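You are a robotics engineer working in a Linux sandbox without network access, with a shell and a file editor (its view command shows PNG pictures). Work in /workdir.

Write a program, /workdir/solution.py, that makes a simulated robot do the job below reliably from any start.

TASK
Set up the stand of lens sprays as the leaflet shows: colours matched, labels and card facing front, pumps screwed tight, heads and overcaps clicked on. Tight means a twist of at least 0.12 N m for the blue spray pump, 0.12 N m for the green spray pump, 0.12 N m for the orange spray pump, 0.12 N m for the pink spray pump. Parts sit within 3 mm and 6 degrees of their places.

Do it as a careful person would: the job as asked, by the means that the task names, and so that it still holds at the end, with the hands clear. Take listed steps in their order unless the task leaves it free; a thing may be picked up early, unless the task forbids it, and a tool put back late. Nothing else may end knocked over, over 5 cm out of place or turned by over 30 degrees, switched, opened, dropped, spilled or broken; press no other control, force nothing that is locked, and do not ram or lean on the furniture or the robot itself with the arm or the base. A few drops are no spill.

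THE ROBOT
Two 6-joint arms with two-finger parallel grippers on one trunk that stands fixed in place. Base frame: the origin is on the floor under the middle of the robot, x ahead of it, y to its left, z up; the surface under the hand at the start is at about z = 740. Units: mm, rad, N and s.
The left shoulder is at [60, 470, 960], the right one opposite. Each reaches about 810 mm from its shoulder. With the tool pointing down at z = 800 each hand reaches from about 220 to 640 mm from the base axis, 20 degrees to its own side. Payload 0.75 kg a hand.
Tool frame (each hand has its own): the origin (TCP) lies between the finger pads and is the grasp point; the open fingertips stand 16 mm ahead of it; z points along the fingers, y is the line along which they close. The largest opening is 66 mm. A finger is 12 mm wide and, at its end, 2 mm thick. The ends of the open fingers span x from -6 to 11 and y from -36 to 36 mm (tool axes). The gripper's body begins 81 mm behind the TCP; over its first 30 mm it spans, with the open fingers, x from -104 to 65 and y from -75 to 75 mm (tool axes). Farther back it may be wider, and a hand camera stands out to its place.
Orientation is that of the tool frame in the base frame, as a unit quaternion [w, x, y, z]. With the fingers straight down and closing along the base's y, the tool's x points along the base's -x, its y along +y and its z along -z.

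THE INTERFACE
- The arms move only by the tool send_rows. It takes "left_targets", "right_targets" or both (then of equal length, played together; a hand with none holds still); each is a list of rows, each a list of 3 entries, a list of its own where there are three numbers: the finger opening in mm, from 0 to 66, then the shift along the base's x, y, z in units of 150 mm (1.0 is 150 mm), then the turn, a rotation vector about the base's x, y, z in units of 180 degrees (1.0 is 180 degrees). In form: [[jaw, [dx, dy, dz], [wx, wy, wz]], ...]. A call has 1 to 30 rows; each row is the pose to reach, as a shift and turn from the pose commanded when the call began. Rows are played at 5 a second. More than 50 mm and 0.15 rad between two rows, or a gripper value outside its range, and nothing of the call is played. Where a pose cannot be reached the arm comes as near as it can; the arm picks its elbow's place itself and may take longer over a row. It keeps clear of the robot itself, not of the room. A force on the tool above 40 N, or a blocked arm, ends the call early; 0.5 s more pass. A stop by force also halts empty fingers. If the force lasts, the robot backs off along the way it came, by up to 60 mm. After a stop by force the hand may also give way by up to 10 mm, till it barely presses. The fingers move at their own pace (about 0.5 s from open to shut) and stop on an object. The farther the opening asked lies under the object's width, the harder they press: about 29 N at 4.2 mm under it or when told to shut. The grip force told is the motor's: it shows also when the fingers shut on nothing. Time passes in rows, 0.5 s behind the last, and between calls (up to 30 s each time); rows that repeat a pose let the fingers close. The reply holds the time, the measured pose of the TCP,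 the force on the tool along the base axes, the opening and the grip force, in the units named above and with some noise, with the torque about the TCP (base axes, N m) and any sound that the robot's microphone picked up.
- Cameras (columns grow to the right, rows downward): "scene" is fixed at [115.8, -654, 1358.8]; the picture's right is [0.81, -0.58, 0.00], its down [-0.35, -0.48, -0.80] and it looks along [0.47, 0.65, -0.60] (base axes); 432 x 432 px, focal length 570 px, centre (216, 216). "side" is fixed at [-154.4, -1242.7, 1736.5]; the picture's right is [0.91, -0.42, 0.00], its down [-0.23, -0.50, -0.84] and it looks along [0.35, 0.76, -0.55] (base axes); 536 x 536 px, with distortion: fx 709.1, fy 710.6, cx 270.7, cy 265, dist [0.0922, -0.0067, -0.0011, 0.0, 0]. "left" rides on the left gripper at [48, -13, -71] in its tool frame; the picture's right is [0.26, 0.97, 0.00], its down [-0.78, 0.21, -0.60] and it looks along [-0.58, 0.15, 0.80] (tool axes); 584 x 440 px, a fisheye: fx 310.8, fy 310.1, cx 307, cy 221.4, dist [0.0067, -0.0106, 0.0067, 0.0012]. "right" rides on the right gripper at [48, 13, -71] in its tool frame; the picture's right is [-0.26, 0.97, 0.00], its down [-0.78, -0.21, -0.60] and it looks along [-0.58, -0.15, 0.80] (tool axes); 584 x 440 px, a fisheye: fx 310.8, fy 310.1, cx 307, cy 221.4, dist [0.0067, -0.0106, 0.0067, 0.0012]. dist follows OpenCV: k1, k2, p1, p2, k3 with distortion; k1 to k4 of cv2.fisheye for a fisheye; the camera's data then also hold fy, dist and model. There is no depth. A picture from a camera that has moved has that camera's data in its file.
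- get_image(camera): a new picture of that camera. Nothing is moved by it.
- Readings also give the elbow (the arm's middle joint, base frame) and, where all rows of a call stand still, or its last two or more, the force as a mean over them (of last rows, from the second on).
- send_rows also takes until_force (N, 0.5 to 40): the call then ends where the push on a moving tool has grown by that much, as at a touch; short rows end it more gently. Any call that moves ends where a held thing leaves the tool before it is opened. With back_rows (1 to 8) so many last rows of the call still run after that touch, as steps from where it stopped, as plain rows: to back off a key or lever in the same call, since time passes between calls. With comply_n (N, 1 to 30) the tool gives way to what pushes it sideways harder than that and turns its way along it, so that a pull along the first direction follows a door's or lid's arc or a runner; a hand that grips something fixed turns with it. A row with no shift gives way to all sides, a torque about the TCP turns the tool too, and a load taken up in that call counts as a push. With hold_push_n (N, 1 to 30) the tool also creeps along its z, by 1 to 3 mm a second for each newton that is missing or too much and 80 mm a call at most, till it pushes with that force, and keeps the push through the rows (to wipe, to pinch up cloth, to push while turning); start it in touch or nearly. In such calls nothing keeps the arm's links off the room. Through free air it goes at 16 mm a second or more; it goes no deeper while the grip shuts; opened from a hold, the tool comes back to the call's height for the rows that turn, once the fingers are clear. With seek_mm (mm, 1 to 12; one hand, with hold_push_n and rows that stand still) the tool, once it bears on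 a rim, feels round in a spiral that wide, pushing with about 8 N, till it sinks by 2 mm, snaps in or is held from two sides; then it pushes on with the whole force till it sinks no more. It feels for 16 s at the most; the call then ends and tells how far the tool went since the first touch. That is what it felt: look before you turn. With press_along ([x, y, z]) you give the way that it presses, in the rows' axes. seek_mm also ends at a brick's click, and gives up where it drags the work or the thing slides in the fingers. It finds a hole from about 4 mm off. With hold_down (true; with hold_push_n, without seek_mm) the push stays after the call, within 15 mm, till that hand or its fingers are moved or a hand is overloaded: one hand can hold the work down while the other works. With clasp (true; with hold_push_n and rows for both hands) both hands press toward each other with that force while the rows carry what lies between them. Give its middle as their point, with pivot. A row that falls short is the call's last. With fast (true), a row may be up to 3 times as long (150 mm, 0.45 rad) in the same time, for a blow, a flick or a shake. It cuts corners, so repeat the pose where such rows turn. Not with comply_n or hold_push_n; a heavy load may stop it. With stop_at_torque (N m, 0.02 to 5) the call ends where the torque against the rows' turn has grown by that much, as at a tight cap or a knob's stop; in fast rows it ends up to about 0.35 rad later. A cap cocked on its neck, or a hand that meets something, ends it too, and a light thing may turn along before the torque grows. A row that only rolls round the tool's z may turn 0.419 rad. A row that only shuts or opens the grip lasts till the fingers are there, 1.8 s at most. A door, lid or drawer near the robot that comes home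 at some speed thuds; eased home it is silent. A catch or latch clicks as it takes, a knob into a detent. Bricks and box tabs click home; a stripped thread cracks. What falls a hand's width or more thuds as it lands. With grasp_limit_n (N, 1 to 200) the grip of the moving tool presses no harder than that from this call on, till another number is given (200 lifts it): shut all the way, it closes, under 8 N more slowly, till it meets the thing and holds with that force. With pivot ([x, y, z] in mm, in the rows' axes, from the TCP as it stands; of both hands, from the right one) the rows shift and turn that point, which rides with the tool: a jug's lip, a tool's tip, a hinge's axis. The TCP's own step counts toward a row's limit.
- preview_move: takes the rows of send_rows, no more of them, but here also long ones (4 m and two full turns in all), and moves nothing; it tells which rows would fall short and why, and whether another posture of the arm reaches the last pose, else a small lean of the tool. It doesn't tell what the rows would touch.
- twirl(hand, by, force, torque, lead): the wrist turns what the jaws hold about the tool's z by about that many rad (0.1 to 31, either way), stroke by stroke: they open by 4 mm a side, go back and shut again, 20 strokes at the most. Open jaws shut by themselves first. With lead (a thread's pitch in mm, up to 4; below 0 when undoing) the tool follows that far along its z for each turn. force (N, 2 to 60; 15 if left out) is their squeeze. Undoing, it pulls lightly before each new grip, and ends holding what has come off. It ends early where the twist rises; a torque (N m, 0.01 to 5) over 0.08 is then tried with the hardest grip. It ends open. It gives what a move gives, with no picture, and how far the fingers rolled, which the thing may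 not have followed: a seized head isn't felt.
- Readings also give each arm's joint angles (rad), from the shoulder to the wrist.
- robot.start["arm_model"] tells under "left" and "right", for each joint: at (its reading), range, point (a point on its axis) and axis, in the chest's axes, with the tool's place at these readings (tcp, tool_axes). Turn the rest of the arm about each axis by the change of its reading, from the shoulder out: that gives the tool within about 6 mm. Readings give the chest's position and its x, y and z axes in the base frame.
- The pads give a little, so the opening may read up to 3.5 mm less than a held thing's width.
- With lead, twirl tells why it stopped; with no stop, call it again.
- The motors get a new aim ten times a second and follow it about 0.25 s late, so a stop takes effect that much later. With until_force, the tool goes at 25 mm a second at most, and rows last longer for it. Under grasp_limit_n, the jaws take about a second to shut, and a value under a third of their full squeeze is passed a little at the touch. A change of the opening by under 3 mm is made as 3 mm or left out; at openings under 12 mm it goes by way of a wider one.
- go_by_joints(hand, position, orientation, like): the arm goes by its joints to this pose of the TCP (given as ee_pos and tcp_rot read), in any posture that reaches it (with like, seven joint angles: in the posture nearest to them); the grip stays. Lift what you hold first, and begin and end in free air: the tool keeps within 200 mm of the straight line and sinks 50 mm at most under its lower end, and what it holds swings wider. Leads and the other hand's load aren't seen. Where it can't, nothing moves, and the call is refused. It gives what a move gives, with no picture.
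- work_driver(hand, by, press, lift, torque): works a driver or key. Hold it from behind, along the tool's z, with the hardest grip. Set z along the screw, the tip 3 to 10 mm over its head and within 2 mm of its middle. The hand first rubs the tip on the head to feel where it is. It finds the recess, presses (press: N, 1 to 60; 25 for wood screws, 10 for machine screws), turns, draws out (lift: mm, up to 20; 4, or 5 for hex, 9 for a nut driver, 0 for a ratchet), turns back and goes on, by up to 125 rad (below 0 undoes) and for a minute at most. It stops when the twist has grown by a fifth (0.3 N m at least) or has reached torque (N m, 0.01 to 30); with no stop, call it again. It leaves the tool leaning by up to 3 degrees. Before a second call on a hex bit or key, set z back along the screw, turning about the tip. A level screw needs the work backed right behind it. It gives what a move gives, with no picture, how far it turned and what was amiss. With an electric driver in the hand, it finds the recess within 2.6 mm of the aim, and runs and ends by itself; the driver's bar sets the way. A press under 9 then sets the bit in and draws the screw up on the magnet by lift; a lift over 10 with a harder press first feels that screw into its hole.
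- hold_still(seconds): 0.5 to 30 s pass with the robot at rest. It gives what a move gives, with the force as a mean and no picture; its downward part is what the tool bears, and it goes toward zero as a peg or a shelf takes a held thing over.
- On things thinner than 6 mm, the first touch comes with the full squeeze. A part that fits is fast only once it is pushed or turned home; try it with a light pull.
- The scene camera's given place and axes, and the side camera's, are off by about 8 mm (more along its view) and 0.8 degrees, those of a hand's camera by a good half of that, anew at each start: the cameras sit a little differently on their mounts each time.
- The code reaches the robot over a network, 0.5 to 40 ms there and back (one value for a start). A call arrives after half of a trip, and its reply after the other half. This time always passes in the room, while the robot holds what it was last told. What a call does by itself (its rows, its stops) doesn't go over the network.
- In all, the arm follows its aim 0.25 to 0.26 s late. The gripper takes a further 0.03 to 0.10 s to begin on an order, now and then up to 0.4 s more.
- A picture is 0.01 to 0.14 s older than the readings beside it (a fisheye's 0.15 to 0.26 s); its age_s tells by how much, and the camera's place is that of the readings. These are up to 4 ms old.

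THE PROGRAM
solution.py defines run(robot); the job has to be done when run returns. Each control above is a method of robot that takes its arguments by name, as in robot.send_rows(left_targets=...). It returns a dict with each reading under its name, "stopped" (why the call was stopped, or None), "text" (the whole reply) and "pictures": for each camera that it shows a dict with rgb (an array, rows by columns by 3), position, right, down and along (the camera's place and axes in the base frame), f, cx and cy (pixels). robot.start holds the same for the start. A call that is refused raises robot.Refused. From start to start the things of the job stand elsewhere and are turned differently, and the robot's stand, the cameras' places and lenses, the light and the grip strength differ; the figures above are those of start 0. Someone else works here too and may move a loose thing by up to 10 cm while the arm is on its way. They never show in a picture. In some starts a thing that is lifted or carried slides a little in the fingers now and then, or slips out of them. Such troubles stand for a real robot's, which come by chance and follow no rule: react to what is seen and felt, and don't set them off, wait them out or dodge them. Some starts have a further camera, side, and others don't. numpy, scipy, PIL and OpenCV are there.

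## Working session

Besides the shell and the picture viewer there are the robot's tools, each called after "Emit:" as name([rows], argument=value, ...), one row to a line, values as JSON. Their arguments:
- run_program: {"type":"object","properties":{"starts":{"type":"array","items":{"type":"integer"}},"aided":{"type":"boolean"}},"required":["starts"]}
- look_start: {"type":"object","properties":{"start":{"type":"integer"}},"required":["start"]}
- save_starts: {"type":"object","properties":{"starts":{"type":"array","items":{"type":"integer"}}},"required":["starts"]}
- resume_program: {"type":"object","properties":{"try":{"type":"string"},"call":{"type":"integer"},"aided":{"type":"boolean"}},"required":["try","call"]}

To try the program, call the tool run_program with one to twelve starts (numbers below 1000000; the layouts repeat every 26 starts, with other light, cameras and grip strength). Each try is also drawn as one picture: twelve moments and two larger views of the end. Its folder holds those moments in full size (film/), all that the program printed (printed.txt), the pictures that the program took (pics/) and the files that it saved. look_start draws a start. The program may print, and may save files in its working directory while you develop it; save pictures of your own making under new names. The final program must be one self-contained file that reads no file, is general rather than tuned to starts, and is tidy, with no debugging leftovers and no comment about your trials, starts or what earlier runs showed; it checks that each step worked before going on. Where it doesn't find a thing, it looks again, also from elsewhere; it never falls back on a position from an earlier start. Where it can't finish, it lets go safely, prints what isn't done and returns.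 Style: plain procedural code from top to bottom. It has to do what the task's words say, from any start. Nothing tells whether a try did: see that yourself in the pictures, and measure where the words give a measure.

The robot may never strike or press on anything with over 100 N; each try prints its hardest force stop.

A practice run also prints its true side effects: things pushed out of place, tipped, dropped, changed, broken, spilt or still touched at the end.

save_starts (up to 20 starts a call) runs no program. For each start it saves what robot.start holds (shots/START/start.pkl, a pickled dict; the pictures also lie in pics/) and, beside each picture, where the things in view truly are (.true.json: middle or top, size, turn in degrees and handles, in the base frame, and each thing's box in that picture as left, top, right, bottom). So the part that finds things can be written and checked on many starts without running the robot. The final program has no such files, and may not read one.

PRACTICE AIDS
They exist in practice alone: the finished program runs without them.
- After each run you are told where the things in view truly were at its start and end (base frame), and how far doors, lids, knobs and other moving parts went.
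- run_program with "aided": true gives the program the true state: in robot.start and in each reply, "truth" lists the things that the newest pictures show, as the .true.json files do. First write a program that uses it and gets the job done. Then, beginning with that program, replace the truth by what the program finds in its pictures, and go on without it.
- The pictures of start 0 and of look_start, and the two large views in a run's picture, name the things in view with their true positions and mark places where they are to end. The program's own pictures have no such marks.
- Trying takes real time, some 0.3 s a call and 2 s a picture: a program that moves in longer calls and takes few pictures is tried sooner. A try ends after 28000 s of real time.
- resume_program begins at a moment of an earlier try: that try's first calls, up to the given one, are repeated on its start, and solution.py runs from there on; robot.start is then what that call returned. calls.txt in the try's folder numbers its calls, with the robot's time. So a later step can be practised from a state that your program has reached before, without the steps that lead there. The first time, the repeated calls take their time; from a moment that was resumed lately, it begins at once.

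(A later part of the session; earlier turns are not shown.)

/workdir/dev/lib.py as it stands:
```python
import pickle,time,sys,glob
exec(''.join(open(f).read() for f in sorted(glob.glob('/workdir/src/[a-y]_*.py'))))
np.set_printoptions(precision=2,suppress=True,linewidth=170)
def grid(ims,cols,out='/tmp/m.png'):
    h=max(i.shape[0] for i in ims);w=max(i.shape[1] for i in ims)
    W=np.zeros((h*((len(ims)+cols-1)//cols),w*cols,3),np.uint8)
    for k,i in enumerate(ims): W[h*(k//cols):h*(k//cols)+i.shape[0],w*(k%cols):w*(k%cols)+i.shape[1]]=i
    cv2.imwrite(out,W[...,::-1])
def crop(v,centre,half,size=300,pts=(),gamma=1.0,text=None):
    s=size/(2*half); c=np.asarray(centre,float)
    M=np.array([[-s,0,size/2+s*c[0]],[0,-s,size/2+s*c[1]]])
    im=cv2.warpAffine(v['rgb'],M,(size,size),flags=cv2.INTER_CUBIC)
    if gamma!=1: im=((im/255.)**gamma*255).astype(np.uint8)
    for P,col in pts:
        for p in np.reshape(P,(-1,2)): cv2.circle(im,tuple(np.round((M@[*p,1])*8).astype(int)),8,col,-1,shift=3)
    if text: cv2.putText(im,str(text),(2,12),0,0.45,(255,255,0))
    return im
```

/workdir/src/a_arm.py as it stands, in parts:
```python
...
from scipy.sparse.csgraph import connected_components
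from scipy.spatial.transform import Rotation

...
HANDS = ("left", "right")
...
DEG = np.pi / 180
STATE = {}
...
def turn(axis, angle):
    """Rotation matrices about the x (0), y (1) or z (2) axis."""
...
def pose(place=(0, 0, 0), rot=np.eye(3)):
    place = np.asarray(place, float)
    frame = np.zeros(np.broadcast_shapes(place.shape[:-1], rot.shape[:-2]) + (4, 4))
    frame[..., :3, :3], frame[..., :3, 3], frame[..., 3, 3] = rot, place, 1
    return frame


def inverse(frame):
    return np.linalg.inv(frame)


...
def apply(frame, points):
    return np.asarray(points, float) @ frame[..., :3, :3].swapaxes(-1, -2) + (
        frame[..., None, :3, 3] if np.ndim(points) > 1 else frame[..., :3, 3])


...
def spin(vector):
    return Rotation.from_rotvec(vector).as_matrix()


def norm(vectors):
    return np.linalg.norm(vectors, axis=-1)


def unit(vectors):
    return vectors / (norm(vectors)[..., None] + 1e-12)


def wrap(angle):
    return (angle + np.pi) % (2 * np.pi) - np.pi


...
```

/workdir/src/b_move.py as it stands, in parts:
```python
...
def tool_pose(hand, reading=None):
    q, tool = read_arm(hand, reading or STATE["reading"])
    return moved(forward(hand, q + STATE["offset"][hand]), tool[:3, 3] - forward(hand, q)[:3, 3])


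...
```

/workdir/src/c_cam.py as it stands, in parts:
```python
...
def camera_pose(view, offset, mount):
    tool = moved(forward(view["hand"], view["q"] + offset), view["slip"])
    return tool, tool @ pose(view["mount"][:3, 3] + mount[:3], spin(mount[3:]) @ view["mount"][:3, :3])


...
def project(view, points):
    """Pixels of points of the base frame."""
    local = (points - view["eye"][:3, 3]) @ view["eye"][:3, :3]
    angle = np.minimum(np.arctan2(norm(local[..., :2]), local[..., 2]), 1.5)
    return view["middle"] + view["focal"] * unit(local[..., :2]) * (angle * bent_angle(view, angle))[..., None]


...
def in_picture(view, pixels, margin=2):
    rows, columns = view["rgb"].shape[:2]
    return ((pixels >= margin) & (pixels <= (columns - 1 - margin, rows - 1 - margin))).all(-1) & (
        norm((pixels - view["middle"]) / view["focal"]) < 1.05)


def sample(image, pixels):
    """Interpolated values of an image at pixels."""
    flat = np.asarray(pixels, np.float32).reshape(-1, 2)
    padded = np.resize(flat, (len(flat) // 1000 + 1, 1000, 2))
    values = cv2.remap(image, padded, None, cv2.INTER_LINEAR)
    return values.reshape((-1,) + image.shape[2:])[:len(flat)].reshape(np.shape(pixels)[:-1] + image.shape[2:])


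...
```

```bash
cd /workdir && sed -i 's/^from scipy.spatial.transform import Rotation/from scipy.spatial import ConvexHull\nfrom scipy.spatial.transform import Rotation/; /^from scipy.optimize import least_squares/d' src/a_arm.py && cat > src/d_shape.py <<'E'
# ---------------------------------------------------------------- shapes
# A thing is a dict with its kind, its colour and its pose: in the base frame, or in the tool
# frame of the hand that holds it. Its own z points up and its front faces its own -x.

COLOURS = ("blue", "green", "orange", "pink")


def solid(corners, paint=None):
    """A convex solid: corners, face planes, and points on its edges with both faces' normals."""
    corners = np.asarray(corners, float)
    hull, edges = ConvexHull(corners), []
    normals = hull.equations[:, :3]
    for face, neighbours in enumerate(hull.neighbors):
        for k, other in enumerate(neighbours):
            if other > face and normals[face] @ normals[other] < 0.9999:
                a, b = corners[np.delete(hull.simplices[face], k)]
                count = int(np.ceil(norm(b - a) ** 0.75 / 1.6))
                edges += [[a + (b - a) * (i + 0.5) / count, unit(b - a), normals[face], normals[other]]
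                          for i in range(count)]
    middle = (corners.min(0) + corners.max(0)) / 2
    return {"corners": corners, "planes": np.unique(hull.equations.round(4), axis=0), "paint": paint,
            "edges": np.array(edges), "middle": middle, "radius": norm(corners - middle).max()}


def block(half_x, half_y, low, high, corner=0.0, paint=None, at=(0, 0), flat=np.inf):
    """An upright prism with rounded corners, cut off at x = -flat."""
    angles = (np.arange(24) + 0.5) * 15 * DEG
    ring = np.c_[np.cos(angles), np.sin(angles)]
    ring = np.sign(ring) * (half_x - corner, half_y - corner) + ring * corner * 1.004 + at
    ring[:, 0] = np.maximum(ring[:, 0], -flat)
    return solid([[x, y, z] for x, y in np.unique(ring, axis=0) for z in (low, high)], paint)


def rod(radius, low, high, paint=None, flat=np.inf):
    return block(radius, radius, low, high, radius, paint, flat=flat)


def finger(side, stations):
    return solid([[x, side * y, z] for z, x0, x1, y0, y1 in stations for x in (x0, x1) for y in (y0, y1)])


FINGER = np.array([[16, -2, 7.5, 0, 2], [-36, -27, 16, 2, 23], [-47, -29, 25, 3, 26], [-80, -24, 22, 4, 27]])
SHAPES = {
    "bottle": [block(17, 17, 0, 62, 3, "own"), rod(8.5, 62, 74, "own")],
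    "pump": [rod(12.5, 0, 14, "own"), rod(9.5, 14, 19, "own"), rod(2, 19, 30), rod(1.5, -50, 0)],
    "head": [rod(7, 0, 14, "own", flat=6)],
    "cap": [rod(11, 0, 27, "own")],
    "card": [block(1.5, 110, 0, 170)] + [block(0.1, 25, 28, 118, 0, colour, (-1.6, 80 - 53.3 * k))
                                         for k, colour in enumerate(COLOURS)],
    "stand": [block(45, 135, 0, 32, 6, "dark")],
    "holder": [block(15, 120, 0, 18)],
    "rack": [block(20, 120, 0, 56)],
    "leaflet": [block(10, 400, -10, 290)],
}
FINGERS = {side: [finger(side, FINGER[:2]), finger(side, FINGER[1:])] for side in (-1, 1)}


def place_of(thing, view=None):
    """A thing's pose in the base frame, now or when a picture was taken."""
    if not thing.get("hand"):
        return thing["pose"]
    return (view["hands"][thing["hand"]][0] if view else tool_pose(thing["hand"])) @ thing["pose"]


def paint_of(thing, part):
    return thing["colour"] if part["paint"] == "own" else part["paint"]


def crossing(part, frame, eye, points, grow):
    """Where lines from an eye (0) through points (1) enter a solid; infinite if they miss it."""
    back = inverse(frame)
    start, way = apply(back, eye), (points - eye) @ back[:3, :3].T
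    if norm(np.cross(part["middle"] - start, unit(way))).min() > part["radius"] + grow:
        return np.full(len(points), np.inf)
    gap, speed = part["planes"] @ np.append(start, 1) - grow, way @ part["planes"][:, :3].T + 1e-9
    enter = np.where(speed < 0, -gap / speed, 0).max(1)
    return np.where(enter < np.where(speed > 0, -gap / speed, np.inf).min(1), enter, np.inf)


def in_sight(view, points, thing=None, part=None):
    """Which points are neither hidden nor, on a part's outline, in front of its own colour."""
    eye, paint = view["eye"][:3, 3], part and paint_of(thing, part)
    clear = np.ones(len(points), bool)
    if not len(points):
        return clear
    for tool, jaw in view["hands"].values():
        for side, pieces in FINGERS.items():
            for piece in pieces:
                clear &= crossing(piece, tool @ pose((0, side * jaw / 2, 0)), eye, points, 1.2) > (
                    1e6 if paint == "dark" else 1.0)
    for other in STATE["things"].values():
        frame = place_of(other, view)
        for piece in SHAPES[other["kind"]]:
            alike = paint and paint_of(other, piece) == paint
            if piece is not part if other is thing and alike else other is not thing:
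                clear &= crossing(piece, frame, eye, points, 0.7) > (1e6 if alike else 0.995)
    return clear
E
cat > src/e_see.py <<'E'
# ---------------------------------------------------------------- measuring things in pictures

HUES = {"blue": (222, 32, 0.35), "green": (125, 48, 0.3), "orange": (22, 13, 0.68), "pink": (335, 30, 0.33)}


def ramp(values, middle, width):
    return np.clip((values - middle) / width + 0.5, 0, 1)


def likeness(rgb, paint):
    """How much colours look like a paint, from 0 to 1."""
    hsv = cv2.cvtColor(np.float32(rgb).reshape(-1, 1, 3) / 255, cv2.COLOR_RGB2HSV).reshape(np.shape(rgb))
    hue, strength, light = np.moveaxis(hsv, -1, 0)
    if paint == "dark":
        return ramp(-light, -0.45, 0.2) * ramp(rgb[..., 2] + 14.0 - 0.85 * rgb[..., 0], 0, 14)
    middle, spread, least = HUES[paint]
    return ramp(spread - np.abs(wrap((hue - middle) * DEG)) / DEG, 0, 8) * ramp(strength, least, 0.14) * ramp(light, 0.1, 0.06)


def outline(view, thing, part, frame):
    """A part's outline as far as it shows: points in the thing's frame, pixels, outward directions."""
    points, along, first, second = np.moveaxis(part["edges"], 1, 0)
    to_eye = apply(inverse(frame), view["eye"][:3, 3]) - points
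    rim = (first * to_eye).sum(1) * (second * to_eye).sum(1) < 0
    points, along, outward = points[rim], along[rim], (first + second)[rim]
    across = unit(np.cross(along, to_eye[rim]))
    across *= np.sign((across * outward).sum(1))[:, None]
    pixels, ahead, outside = (project(view, apply(frame, p)) for p in (points, points + along, points + across))
    normals = unit((ahead - pixels)[:, ::-1] * (1, -1))
    normals *= np.sign((normals * (outside - pixels)).sum(1))[:, None]
    keep = in_picture(view, pixels, 6)
    keep[keep] = in_sight(view, apply(frame, points[keep]), thing, part)
    return points[keep], pixels[keep], normals[keep]


def find_edges(view, pixels, normals, paint, reach):
    """How far along the normals the paint ends, in pixels; not a number where it doesn't."""
    steps = np.arange(-reach - 3, reach + 3.5)
    like = likeness(sample(view["rgb"], pixels[:, None] + steps[:, None] * normals[:, None]), paint)
    drop = np.lib.stride_tricks.sliding_window_view(like, 7, axis=1) @ np.array([1, 1, 1, 0, -1, -1, -1]) / 3
    best = (drop * (1 - 0.3 * np.abs(steps[3:-3]) / reach)).argmax(1)
    shift, found = steps[3:-3][best], drop[np.arange(len(best)), best] > 0.5
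    for _ in range(2):
        line = np.float32(sample(view["rgb"], pixels[:, None] + (
            shift[:, None] + np.arange(-3.5, 3.6, 0.5))[..., None] * normals[:, None]))
        inner, outer = line[:, :3].mean(1), line[:, -3:].mean(1)
        contrast = inner - outer
        share = ((line[:, 3:-3] - outer[:, None]) * contrast[:, None]).sum(2) / (norm(contrast)[:, None] ** 2 + 1)
        shift = shift + (np.clip(share, 0, 1).mean(1) - 0.5) * 4.5
    return np.where(found, shift, np.nan)


def fit(thing, views, spread, reach=8.0):
    """Moves a thing's pose till its outline lies on the pictures' edges.

    spread: how far the pose may be off along and about each axis; reach: how far to look, in mm.
    Returns the share of the outline that was found, and how many points that is.
    """
    begin, parts = thing["pose"], [part for part in SHAPES[thing["kind"]] if part["paint"]]
    middle = parts[0]["middle"]
    spread = np.r_[np.maximum(spread, 1e-6), 0.3, np.tile([0.6, 0.6], len(views))]
    unknown = np.zeros(len(spread))
    for shrink in (1, 0.7, 0.45, 0.25, 0.12, 0.06):
        slopes, misses, widths, shown = [np.zeros((0, len(spread)))], [[]], [[]], 0
        for number, view in enumerate(views):
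            frame = place_of(thing, view)
            carrier = (frame @ inverse(thing["pose"]))[:3, :3]
            size = view["focal"][0] / norm(apply(frame, middle) - view["eye"][:3, 3])
            width = int(np.clip(reach * shrink * size, 3, 45))
            for part in parts:
                points, pixels, normals = outline(view, thing, part, frame)
                if len(points) < 4:
                    continue
                shift = find_edges(view, pixels, normals, paint_of(thing, part), width)
                world = apply(frame, points)
                by_shift = np.stack([((project(view, world + 0.1 * axis) - pixels) * normals).sum(1) * 10
                                     for axis in carrier.T], 1)
                slope = np.zeros((len(points), len(spread)))
                slope[:, :7] = np.c_[by_shift, np.cross((points - middle) @ thing["pose"][:3, :3].T, by_shift),
                                     np.ones(len(points))]
                slope[:, 7 + 2 * number:][:, :2] = normals
                found, shown = np.isfinite(shift), shown + len(points)
                slopes.append(slope[found])
                misses.append(shift[found] + slope[found, :6] @ unknown[:6])
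                widths.append(np.full(found.sum(), max(0.8, width / 3)))
        slopes, misses, widths = np.vstack(slopes), np.concatenate(misses), np.concatenate(widths)
        for _ in range(4):
            weight = 0.5 / (1 + ((misses - slopes @ unknown) / widths) ** 2) ** 2
            normal = (slopes.T * weight) @ slopes + np.diag(spread ** -2.0)
            unknown = np.linalg.solve(normal, (slopes.T * weight) @ misses)
        rot = spin(unknown[3:6]) @ begin[:3, :3]
        thing["pose"] = pose(apply(begin, middle) + unknown[:3] - rot @ middle, rot)
    hits = (np.abs(misses - slopes @ unknown) < 1.3).sum()
    thing["doubt"] = np.sqrt(np.diag(np.linalg.inv(normal))[:6])
    STATE["dbg"] = (unknown, np.median(np.abs(misses - slopes @ unknown)) if len(misses) else 0)
    return hits / max(shown, 12), hits
E
cat >> dev/lib.py <<'E'
def load(run):
    V,S,truth=pickle.load(open(f'/workdir/runs/{run}/views.pkl','rb'))
    STATE.update(S); STATE['things']={}
    for v in V:
        if 'hands' not in v: v['hands']={v['hand']:(v['tool'],v['jaw'])}
    return V,truth
KIND={'bottle':'bottle','pump':'pump','head':'head','overcap':'cap','card':'card'}
def from_truth(truth):
    th={}
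    for t in truth:
        w=t['name'].split()
        if w[-1] not in KIND: continue
        kind=KIND[w[-1]]; col=w[0] if kind!='card' else None
        R=turn(2,(t['yaw']+90)*DEG)
        if t['tilt']>45: R=turn(2,t['yaw']*DEG)@turn(0,90*DEG)
        cz={'bottle':37,'pump':-10,'head':7,'cap':13.5,'card':85}[kind]
        th[kind,col]=dict(kind=kind,colour=col,pose=pose(np.array(t['centre'])-R@[0,0,cz],R))
    C=th['card',None]['pose'][:3,3]
    for k,o in (('stand',(-115,-160,-1)),('holder',(0,0,-1)),('rack',(-2,-325,-1)),('leaflet',(60,-490,-1))): th[k,None]=dict(kind=k,colour=None,pose=pose(C+o))
    return th
def show(v,thing,half=None,size=300,gamma=1.0,text=None,edges=True):
    fr=place_of(thing,v); pts=[]; parts=[p for p in SHAPES[thing['kind']] if p['paint']]
    for p in parts:
        P,px,n=outline(v,thing,p,fr)
        if len(P): pts.append((px,(255,255,255)))
    allp=project(v,apply(fr,np.vstack([p['corners'] for p in parts])))
    c=(allp.min(0)+allp.max(0))/2
    return crop(v,c,half or np.ptp(allp,axis=0).max()*.7+4,size,pts if edges else (),gamma,text)
E
cat > /tmp/h.py <<'E'
exec(open('/workdir/dev/lib.py').read())
V,truth=load('004_start2')
STATE['things']=th=from_truth(truth)
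ims=[]
for k,t in th.items():
    if not any(p['paint'] for p in SHAPES[t['kind']]): continue
    c=apply(t['pose'],SHAPES[t['kind']][0]['middle'])
    vs=[v for v in V if in_picture(v,project(v,c),20) and in_sight(v,c[None],t)[0]]
    vs.sort(key=lambda v:norm(v['eye'][:3,3]-c)); vs=vs[:14]
    b=t['pose']; t0=time.time()
    r=fit(t,vs,[4,4,3,0.02*(k[0]=='card'),0.03*(k[0]=='card'),0.2*(k[0]!='pump')])
    print(k,len(vs),np.array(r),t['pose'][:3,3]-b[:3,3],STATE['dbg'][0][3:6]/DEG,'swell %.2f res %.2f'%(STATE['dbg'][0][6],STATE['dbg'][1]),t['doubt'][:3],round(time.time()-t0,1))
    ims.append(show(vs[0],t))
grid(ims,6)
E
python3 /tmp/h.py
```

```text
('bottle', 'blue') 11 [  0.73 655.  ] [ 1.45  2.49 -0.33] [-0.   -0.    0.57] swell -0.51 res 0.26 [0.35 0.41 0.51] 0.4
('bottle', 'green') 14 [  0.8 813. ] [1.77 1.83 0.19] [-0.   -0.   -0.43] swell -0.57 res 0.33 [0.18 0.15 0.33] 0.6
('bottle', 'orange') 14 [  0.86 838.  ] [ 1.71  2.12 -0.03] [-0.   -0.    0.85] swell -0.44 res 0.30 [0.22 0.2  0.36] 0.5
('bottle', 'pink') 14 [   0.87 1042.  ] [ 1.1   2.57 -0.17] [-0.   -0.    0.81] swell -0.07 res 0.35 [0.44 0.43 0.54] 0.5
('card', None) 14 [   0.93 2284.  ] [-1.64  0.69  0.87] [-0.43  0.29 -0.19] swell -0.61 res 0.23 [0.3  0.2  0.27] 1.0
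('pump', 'blue') 14 [  0.9 687. ] [2.08 2.06 0.94] [ 0. -0. -0.] swell -0.10 res 0.15 [0.51 0.23 0.41] 0.4
('head', 'blue') 14 [  0.95 453.  ] [2.37 2.13 0.51] [0.   0.   7.07] swell -0.10 res 0.24 [0.3  0.26 0.45] 0.2
('cap', 'blue') 14 [  0.88 750.  ] [2.22 1.84 0.93] [ 0.   -0.    1.85] swell -0.31 res 0.12 [0.21 0.19 0.32] 0.2
('pump', 'green') 14 [  0.86 754.  ] [2.21 1.99 0.95] [-0. -0.  0.] swell -0.04 res 0.23 [0.56 0.29 0.42] 0.4
('head', 'green') 14 [  0.94 447.  ] [2.5  2.18 0.2 ] [-0.   0.   4.1] swell 0.00 res 0.21 [0.43 0.29 0.53] 0.2
('cap', 'green') 14 [  0.25 212.  ] [-1.68 -2.8  -1.4 ] [-0.    0.    0.29] swell 0.23 res 1.05 [0.35 0.33 0.43] 0.2
('pump', 'orange') 14 [  0.86 718.  ] [1.89 2.22 0.81] [ 0. -0. -0.] swell -0.04 res 0.21 [0.5  0.22 0.41] 0.4
('head', 'orange') 14 [  0.97 462.  ] [1.58 1.57 0.74] [ 0.   -0.    7.01] swell 0.03 res 0.22 [0.29 0.22 0.45] 0.2
('cap', 'orange') 14 [  0.96 861.  ] [2.36 1.75 1.02] [-0.   -0.    2.45] swell -0.29 res 0.15 [0.25 0.19 0.38] 0.3
('pump', 'pink') 14 [  0.87 748.  ] [2.23 2.06 0.87] [-0. -0.  0.] swell 0.03 res 0.25 [0.47 0.27 0.38] 0.4
('head', 'pink') 14 [  0.92 436.  ] [1.96 2.3  0.52] [-0.   0.   6.2] swell 0.02 res 0.27 [0.43 0.26 0.56] 0.2
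('stand', None) 14 [   0.77 1260.  ] [-0.25  2.03  1.32] [-0.    0.    0.17] swell -0.59 res 0.19 [0.19 0.17 0.27] 0.4
```

View /tmp/m.png

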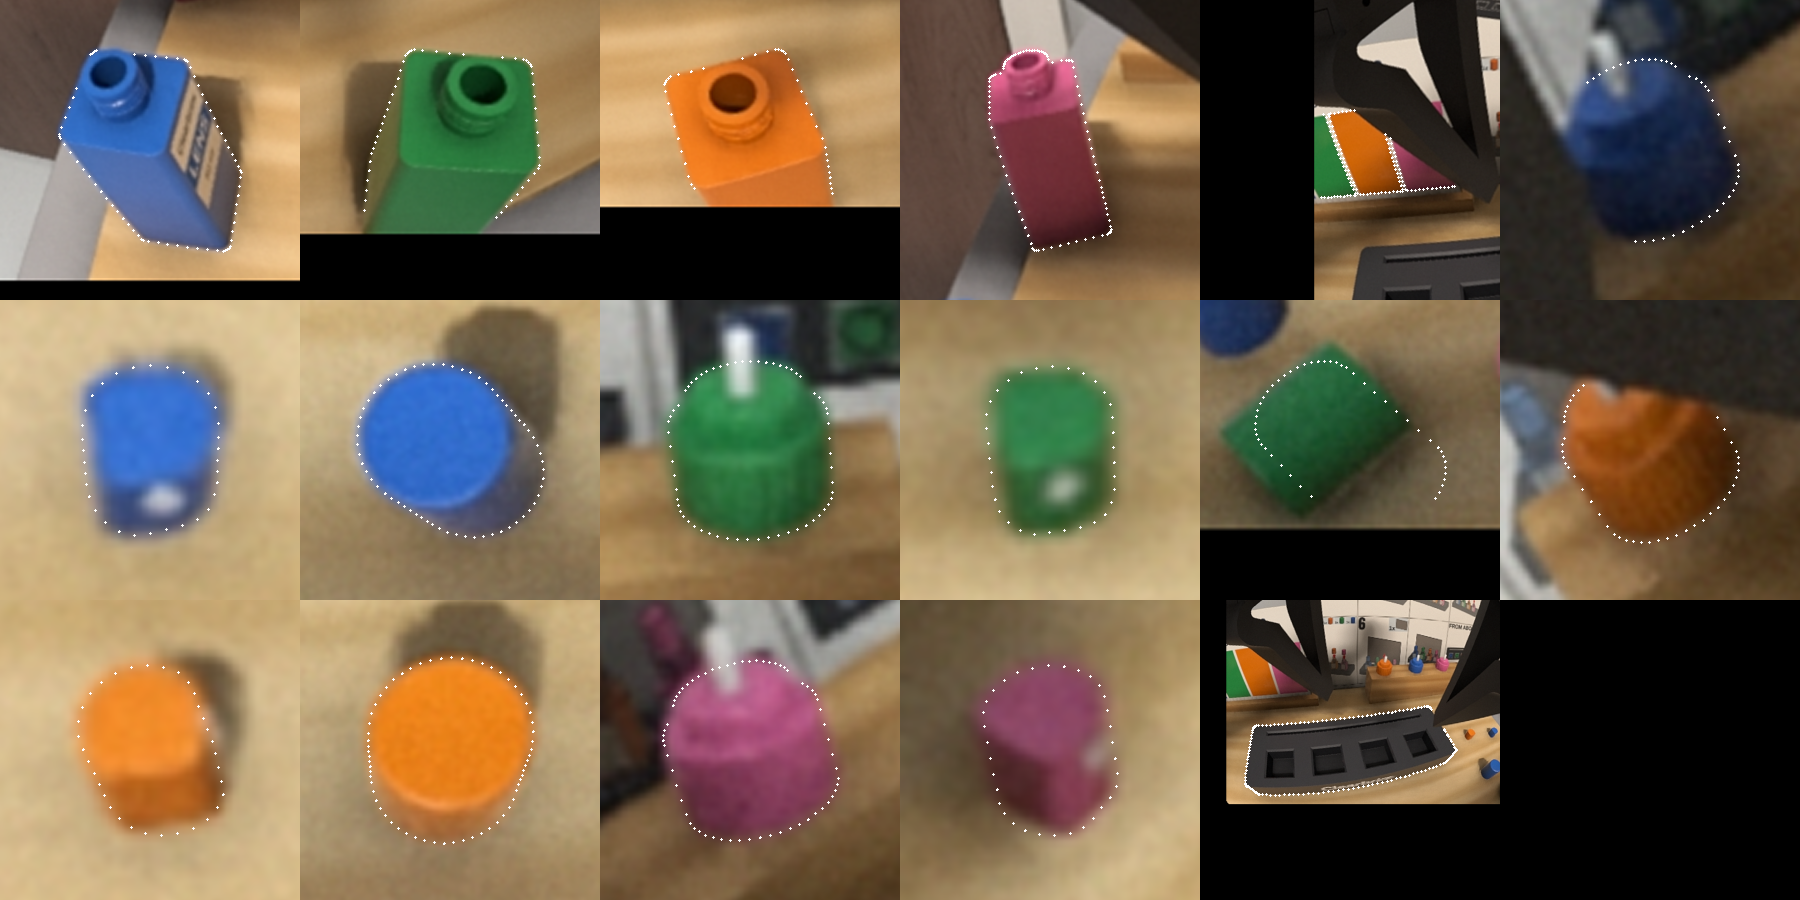

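```bash
cd /workdir && cat > /tmp/h.py <<'E'
exec(open('/workdir/dev/lib.py').read())
ims=[]
for run in ('004_start2','004_start14'):
  V,truth=load(run)
  for h in HANDS:
    vs=[v for v in V if v['hand']==h]
    m=np.percentile(np.array([v['rgb'] for v in vs]),70,axis=0).astype(np.uint8)
    v=dict(vs[0]); v['rgb']=m
    tool,eye=camera_pose(v,STATE['offset'][h],STATE['mount'][h]); v['eye']=eye
    pts=[]
    for side in (-1,1):
        for p in FINGERS[side]:
            E=p['edges'][:,0]+[0,side*v['jaw']/2,0]
            pts.append((project(v,apply(tool,E)),(255,0,0) if p is FINGERS[side][0] else (0,255,255)))
    im=crop(v,(292,220),292,876,pts,0.5)[109:767]
    ims.append(im)
grid(ims,2)
E
python3 /tmp/h.py
```

```text
(no output)
```

View /tmp/m.png

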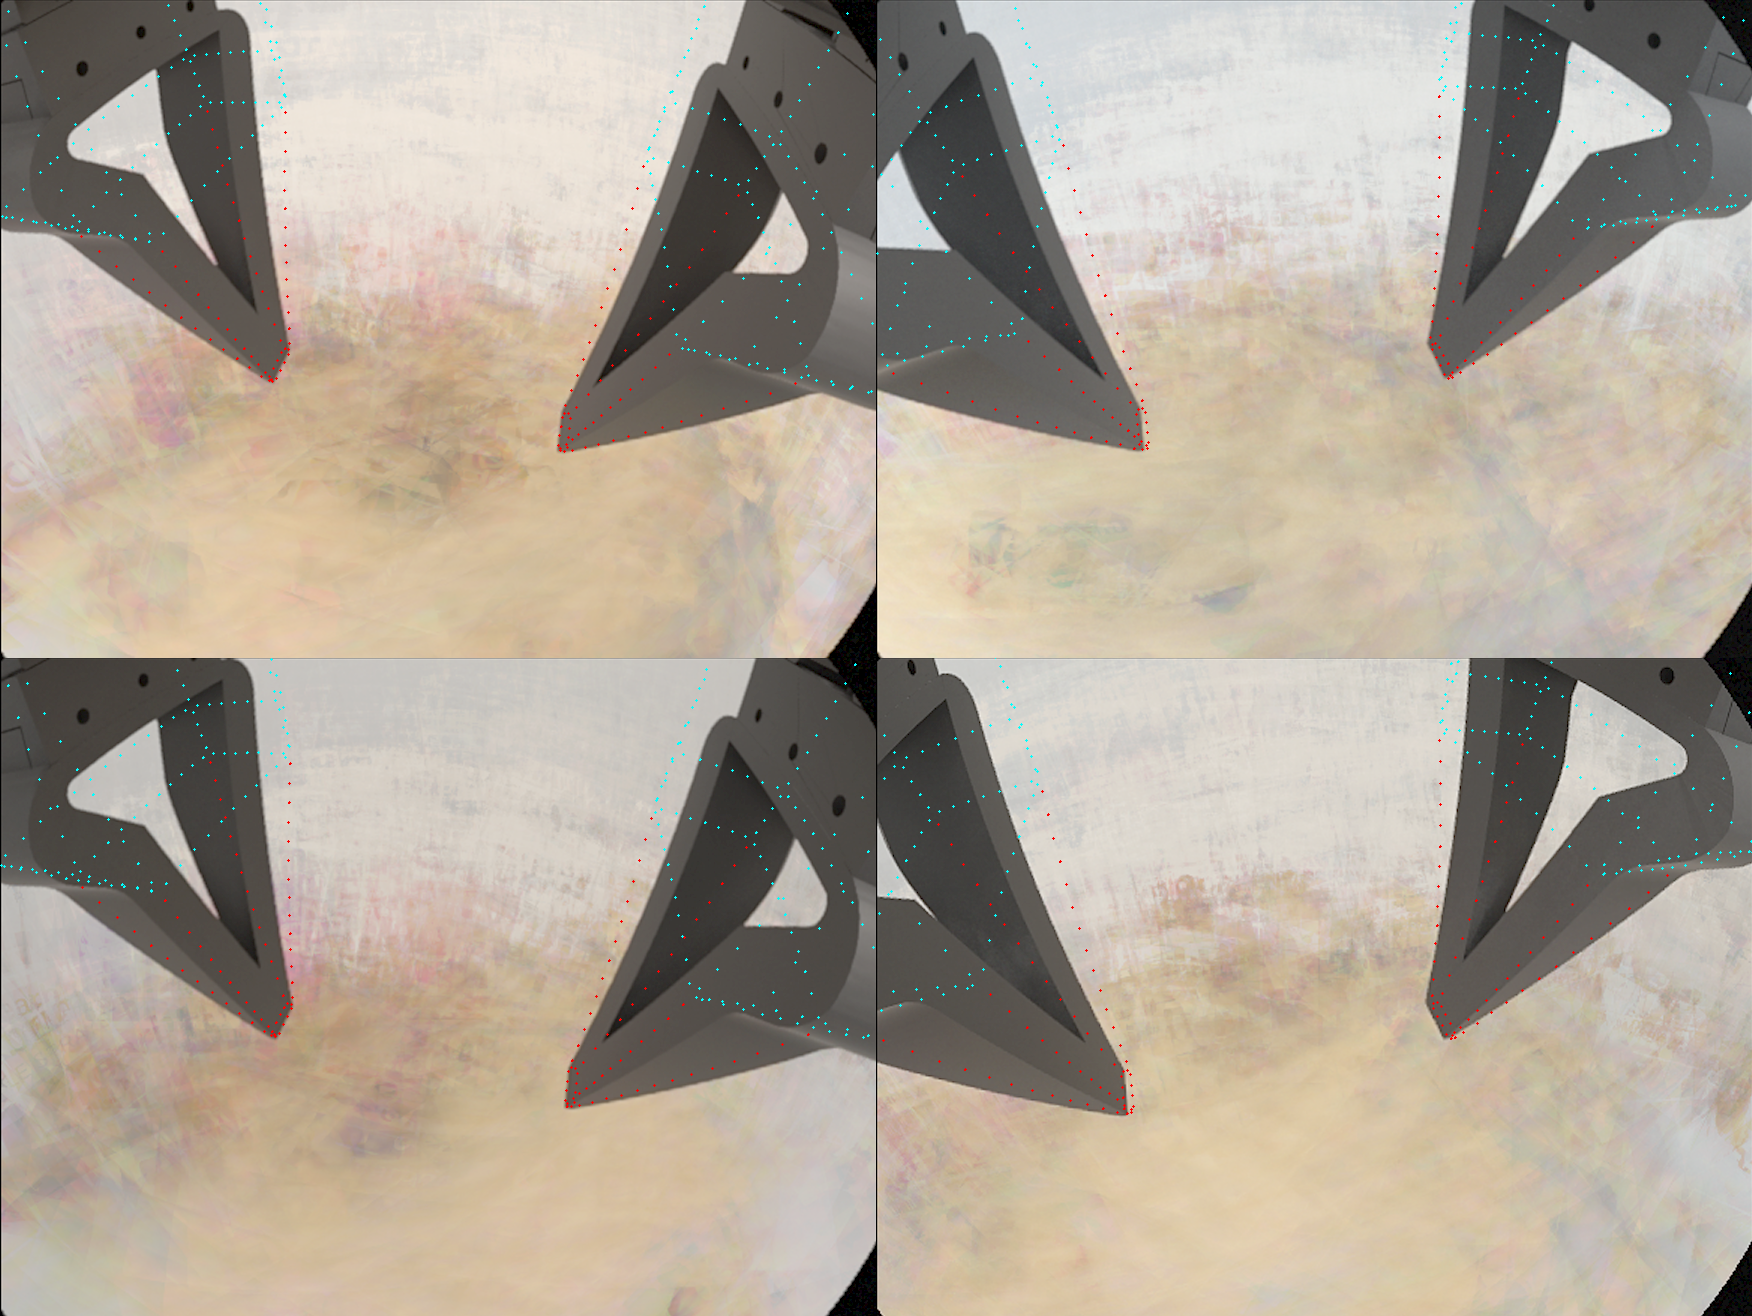

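```bash
cd /workdir && cat > /tmp/h.py <<'E'
exec(open('/workdir/dev/lib.py').read())
from scipy.optimize import least_squares
D=[]
for run in ('004_start0','004_start2','004_start14','004_start24'):
  V,truth=load(run)
  for h in HANDS:
    vs=[v for v in V if v['hand']==h]
    m=np.percentile(np.array([v['rgb'] for v in vs[:12]]),70,axis=0).astype(np.uint8)
    v=dict(vs[0]); v['rgb']=m; v['m']=STATE['mount'][h].copy(); v['jaw']=np.mean([u['jaw'] for u in vs]); v['hands']={}
    D.append(v); print(run,h,v['m'][:3],v['m'][3:]/DEG,v['jaw'])
def eye(v,m): return pose(v['mount'][:3,3]+m[:3],spin(m[3:])@v['mount'][:3,:3])
def lines(p,side,jaw):
    # silhouette edges: back inner, tip inner, tip end, front outer
    a=np.array([[p[0],0,16],[p[1],0,16],[p[1],p[2],16],[p[3],p[4],-20],[p[5],p[6],-20]],float); a[:,1]=side*(a[:,1]+jaw/2+p[7]); return a
p=np.array([-2,7.5,2,-19.3,4,13.4,16.5,0]); M=np.array([v['m'] for v in D])
def pts(p,v,m):
    v['eye']=eye(v,m); P=[];N=[]
    for side in (-1,1):
        a=lines(p,side,v['jaw']); c=project(v,a[[0,1,3,4]].mean(0))
        for i,j,s in ((0,3,np.linspace(.06,1,14)),(0,1,np.linspace(.25,.75,5)),(2,4,np.linspace(.08,1,14))):
            Q=a[i]+s[:,None]*(a[j]-a[i]); px=project(v,Q); n=unit((project(v,Q+unit(a[j]-a[i]))-px)[:,::-1]*(1,-1)); n*=np.sign(((px-c)*n).sum(1).mean())
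            P.append(px);N.append(n)
    return np.vstack(P),np.vstack(N)
for it in range(4):
    E=[]
    for v,m in zip(D,M):
        px,n=pts(p,v,m); s=find_edges(v,px,n,'dark',12 if it<2 else 4); E.append((px+n*np.nan_to_num(s)[:,None],n,np.isfinite(s)))
    def res(x):
        r=[]
        for k,(v,(e,n,ok)) in enumerate(zip(D,E)):
            m=x[8+7*k:][:6]; r+=list((((pts(x[:8],v,m)[0]-e)*n).sum(1)+x[8+7*k+6])*ok/0.4)+list((m-v['m'])/[.7,.7,1,.002,.002,.002])+[x[8+7*k+6]/0.3]
        return np.array(r)
    s=least_squares(res,np.r_[p,np.c_[M,np.zeros(8)].ravel()],loss='soft_l1',x_scale='jac'); p=s.x[:8]; M=s.x[8:].reshape(8,7)[:,:6]
    print(p,np.sqrt(np.mean(s.fun**2)),[e[2].sum() for e in E])
for v,m,sw in zip(D,M,s.x[8:].reshape(8,7)[:,6]): print((m-v['m'])[:3],(m-v['m'])[3:]/DEG,sw)
print((s.fun.reshape(8,-1)[:4,:66]*.4).round(1))
E
python3 /tmp/h.py
```

```text
004_start0 left [-2.34 -5.6   6.48] [-0.51 -0.01  0.08] 66.09999999999998
004_start0 right [ 4.96  0.16 -9.53] [ 0.13 -0.19 -0.15] 66.09999999999998
004_start2 left [ 2.11  0.15 -3.9 ] [-0.2  -0.24 -0.08] 66.0
004_start2 right [-0.59  0.43 -0.16] [ 0.42  0.05 -0.1 ] 66.0
004_start14 left [ 2.1   1.43 -2.33] [-0.12 -0.15 -0.15] 65.90000000000002
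004_start14 right [-2.9  -0.8   4.56] [ 0.84 -0.11  0.09] 65.90000000000002
004_start24 left [ 2.06  0.62 -3.98] [-0.51 -0.13 -0.26] 66.0
004_start24 right [-3.3  -1.83  3.09] [-0.13  0.33 -0.08] 66.0
[ -2.21   7.38   2.71 -14.92   3.66  14.86  17.75   0.07] 0.4330025283311241 [np.int64(66), np.int64(66), np.int64(64), np.int64(66), np.int64(66), np.int64(66), np.int64(64), np.int64(66)]
[ -2.24   7.42   2.73 -14.98   3.54  15.    17.47   0.08] 0.44450331286823874 [np.int64(66), np.int64(66), np.int64(66), np.int64(66), np.int64(65), np.int64(66), np.int64(64), np.int64(66)]
[ -2.23   7.44   2.68 -14.97   3.53  15.03  17.38   0.08] 0.44570002216060134 [np.int64(66), np.int64(66), np.int64(66), np.int64(66), np.int64(65), np.int64(66), np.int64(64), np.int64(66)]
[ -2.23   7.45   2.67 -14.97   3.53  15.03  17.37   0.08] 0.4473350479584148 [np.int64(66), np.int64(66), np.int64(66), np.int64(66), np.int64(65), np.int64(66), np.int64(64), np.int64(66)]
[-0.04 -0.47 -0.71] [ 0.08  0.05 -0.09] 0.020656615122887925
[ 0.05 -1.4   0.82] [ 0.1  -0.05 -0.08] -0.19002295943930342
[ 0.21 -0.37 -0.18] [-0.08 -0.01  0.06] 0.04976636035852677
[ 0.1  -0.73  0.47] [-0.04 -0.07  0.26] 0.019996759523448458
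[-0.23  0.03 -0.5 ] [-0.02  0.06  0.16] -0.10497310066186742
[ 0.2  -0.91 -0.09] [-0.01  0.01  0.41] 0.18009865956001225
[-0.47 -0.54 -0.35] [-0.04  0.07  0.13] -0.149188225207766
[ 0.11 -0.84  0.29] [ 0.03 -0.07 -0.07] 0.13290798025059916
[[-0.  -0.  -0.2  0.2  0.2 -0.2  0.1 -0.  -0.  -0.   0.1 -0.3  0.   0.  -0.1  0.2 -0.1 -0.   0.  -0.   0.1  0.   0.1  0.   0.1 -0.   0.2  0.   0.  -0.1 -0.2 -0.1 -0.2
   0.1  0.1 -0.  -0.1 -0.1 -0.   0.1 -0.  -0.   0.1  0.2 -0.1 -0.2 -0.1 -0.1  0.1  0.  -0.1  0.1  0.2  0.1  0.  -0.1  0.2 -0.1  0.2 -0.2 -0.1 -0.1  0.1  0.   0.1 -0. ]
 [-0.   0.2  0.  -0.  -0.1 -0.   0.3  0.1  0.2 -0.1 -0.1 -0.1  0.1 -0.2  0.2 -0.1 -0.2 -0.3  0.1  0.1 -0.2 -0.2 -0.   0.1 -0.  -0.  -0.1 -0.1  0.1 -0.1  0.2  0.1 -0.
  -0.   0.   0.1 -0.   0.   0.1  0.  -0.  -0.1 -0.1 -0.2 -0.   0.2  0.1 -0.1 -0.   0.1  0.1  0.2  0.1 -0.  -0.1 -0.  -0.1  0.1  0.1  0.  -0.1 -0.1  0.   0.1 -0.1  0.3]
 [-0.3  0.2  0.2 -0.1 -0.  -0.1 -0.1  0.   0.2 -0.1 -0.1 -0.2 -0.   0.  -0.2  0.1  0.   0.3 -0.  -0.2 -0.1 -0.1  0.1 -0.   0.   0.1 -0.1 -0.1  0.   0.2  0.2  0.1 -0.1
   0.3 -0.2 -0.  -0.2 -0.1  0.   0.1 -0.1  0.1 -0.1  0.2  0.2  0.  -0.  -0.2 -0.2  0.2  0.1 -0.1  0.1 -0.1 -0.2 -0.  -0.   0.2  0.2  0.2  0.1  0.1 -0.1  0.  -0.1 -0.3]
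 [ 0.  -0.1 -0.   0.2  0.  -0.   0.1  0.1 -0.4 -0.4  0.2 -0.2  0.1  0.   0.4  0.1  0.1 -0.1 -0.2 -0.   0.  -0.   0.   0.1 -0.1 -0.2  0.1 -0.3  0.1  0.2  0.2  0.   0.1
   0.1 -0.1  0.2 -0.1  0.1  0.2  0.1  0.3  0.3 -0.2 -0.3 -0.  -0.2 -0.1 -0.9 -0.   0.   0.1  0.1  0.1 -0.2  0.1 -0.2  0.1 -0.1 -0.3 -0.   0.   0.1  0.1  0.1  0.1 -0.1]]
```

```bash
cd /workdir && cat > /tmp/h2.py <<'E'
s=open('/tmp/h.py').read()
s=s.replace("a[:,1]=side*(a[:,1]+jaw/2+p[7])","a[:,1]=side*(a[:,1]+jaw/2)+p[7]").replace("print((s.fun.resh","0 and print((s.fun.resh")
exec(s)
E
python3 /tmp/h2.py | tail -9
cat > /tmp/h3.py <<'E'
exec(open('/workdir/dev/lib.py').read())
ims=[]
for run in ('004_start2','004_start24'):
    V,truth=load(run); th=from_truth(truth); STATE['things']={'s':th['stand',None]}
    t=th['stand',None]; print(fit(t,V[::3],[4,4,3,0,0,.05]),t['pose'][:3,3])
    for lev in (0,):
        X,Y=np.meshgrid(np.arange(280,-420,-1.),np.arange(420,-420,-1.),indexing='ij'); P=apply(t['pose'],np.stack([X,Y,0*X+lev],-1).reshape(-1,3))
        acc=[]
        for v in V[::2]:
            px=project(v,P); c=sample(v['rgb'],px).astype(np.float32); ok=in_picture(v,px)&(c.max(1)>50); c[~ok]=np.nan; acc.append(c.astype(np.float16))
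        im=np.nan_to_num(np.nanmedian(np.array(acc),0)).astype(np.uint8).reshape(X.shape+(3,)).copy()
        for g in range(-400,401,50):
            cv2.line(im,(420-g,0),(420-g,999),(0,255,255),1); cv2.putText(im,str(g),(420-g,10),0,.4,(255,0,0))
            cv2.line(im,(0,280-g),(999,280-g),(0,255,255),1); cv2.putText(im,str(g),(0,280-g),0,.4,(255,0,0))
        ims.append(im)
grid(ims,2)
E
python3 /tmp/h3.py 2>/dev/null
```

```text
[ -2.11   7.56   2.65 -14.88   3.55  15.13  17.38   0.69] 0.42843244407931474 [np.int64(66), np.int64(66), np.int64(66), np.int64(66), np.int64(65), np.int64(66), np.int64(64), np.int64(66)]
[-0.05  0.2  -0.53] [ 0.06  0.06 -0.11] -0.005917574589531643
[ 0.04 -0.75  1.03] [ 0.1  -0.04 -0.09] -0.20272106408611895
[0.2  0.27 0.02] [-0.11 -0.01  0.04] 0.02737529818085999
[ 0.1  -0.1   0.65] [-0.05 -0.06  0.25] 0.008284147045166307
[-0.23  0.68 -0.29] [-0.04  0.06  0.15] -0.11869432903479582
[ 0.22 -0.27  0.08] [-0.02  0.01  0.41] 0.15248111604071168
[-0.47  0.11 -0.14] [-0.07  0.06  0.11] -0.17571932667538245
[ 0.13 -0.2   0.47] [ 0.02 -0.08 -0.07] 0.1132183796191232
(np.float64(0.857084855866829), np.int64(2111)) [474.6   21.99 750.61]
(np.float64(0.6988058381247235), np.int64(1580)) [522.9   19.31 748.37]
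```

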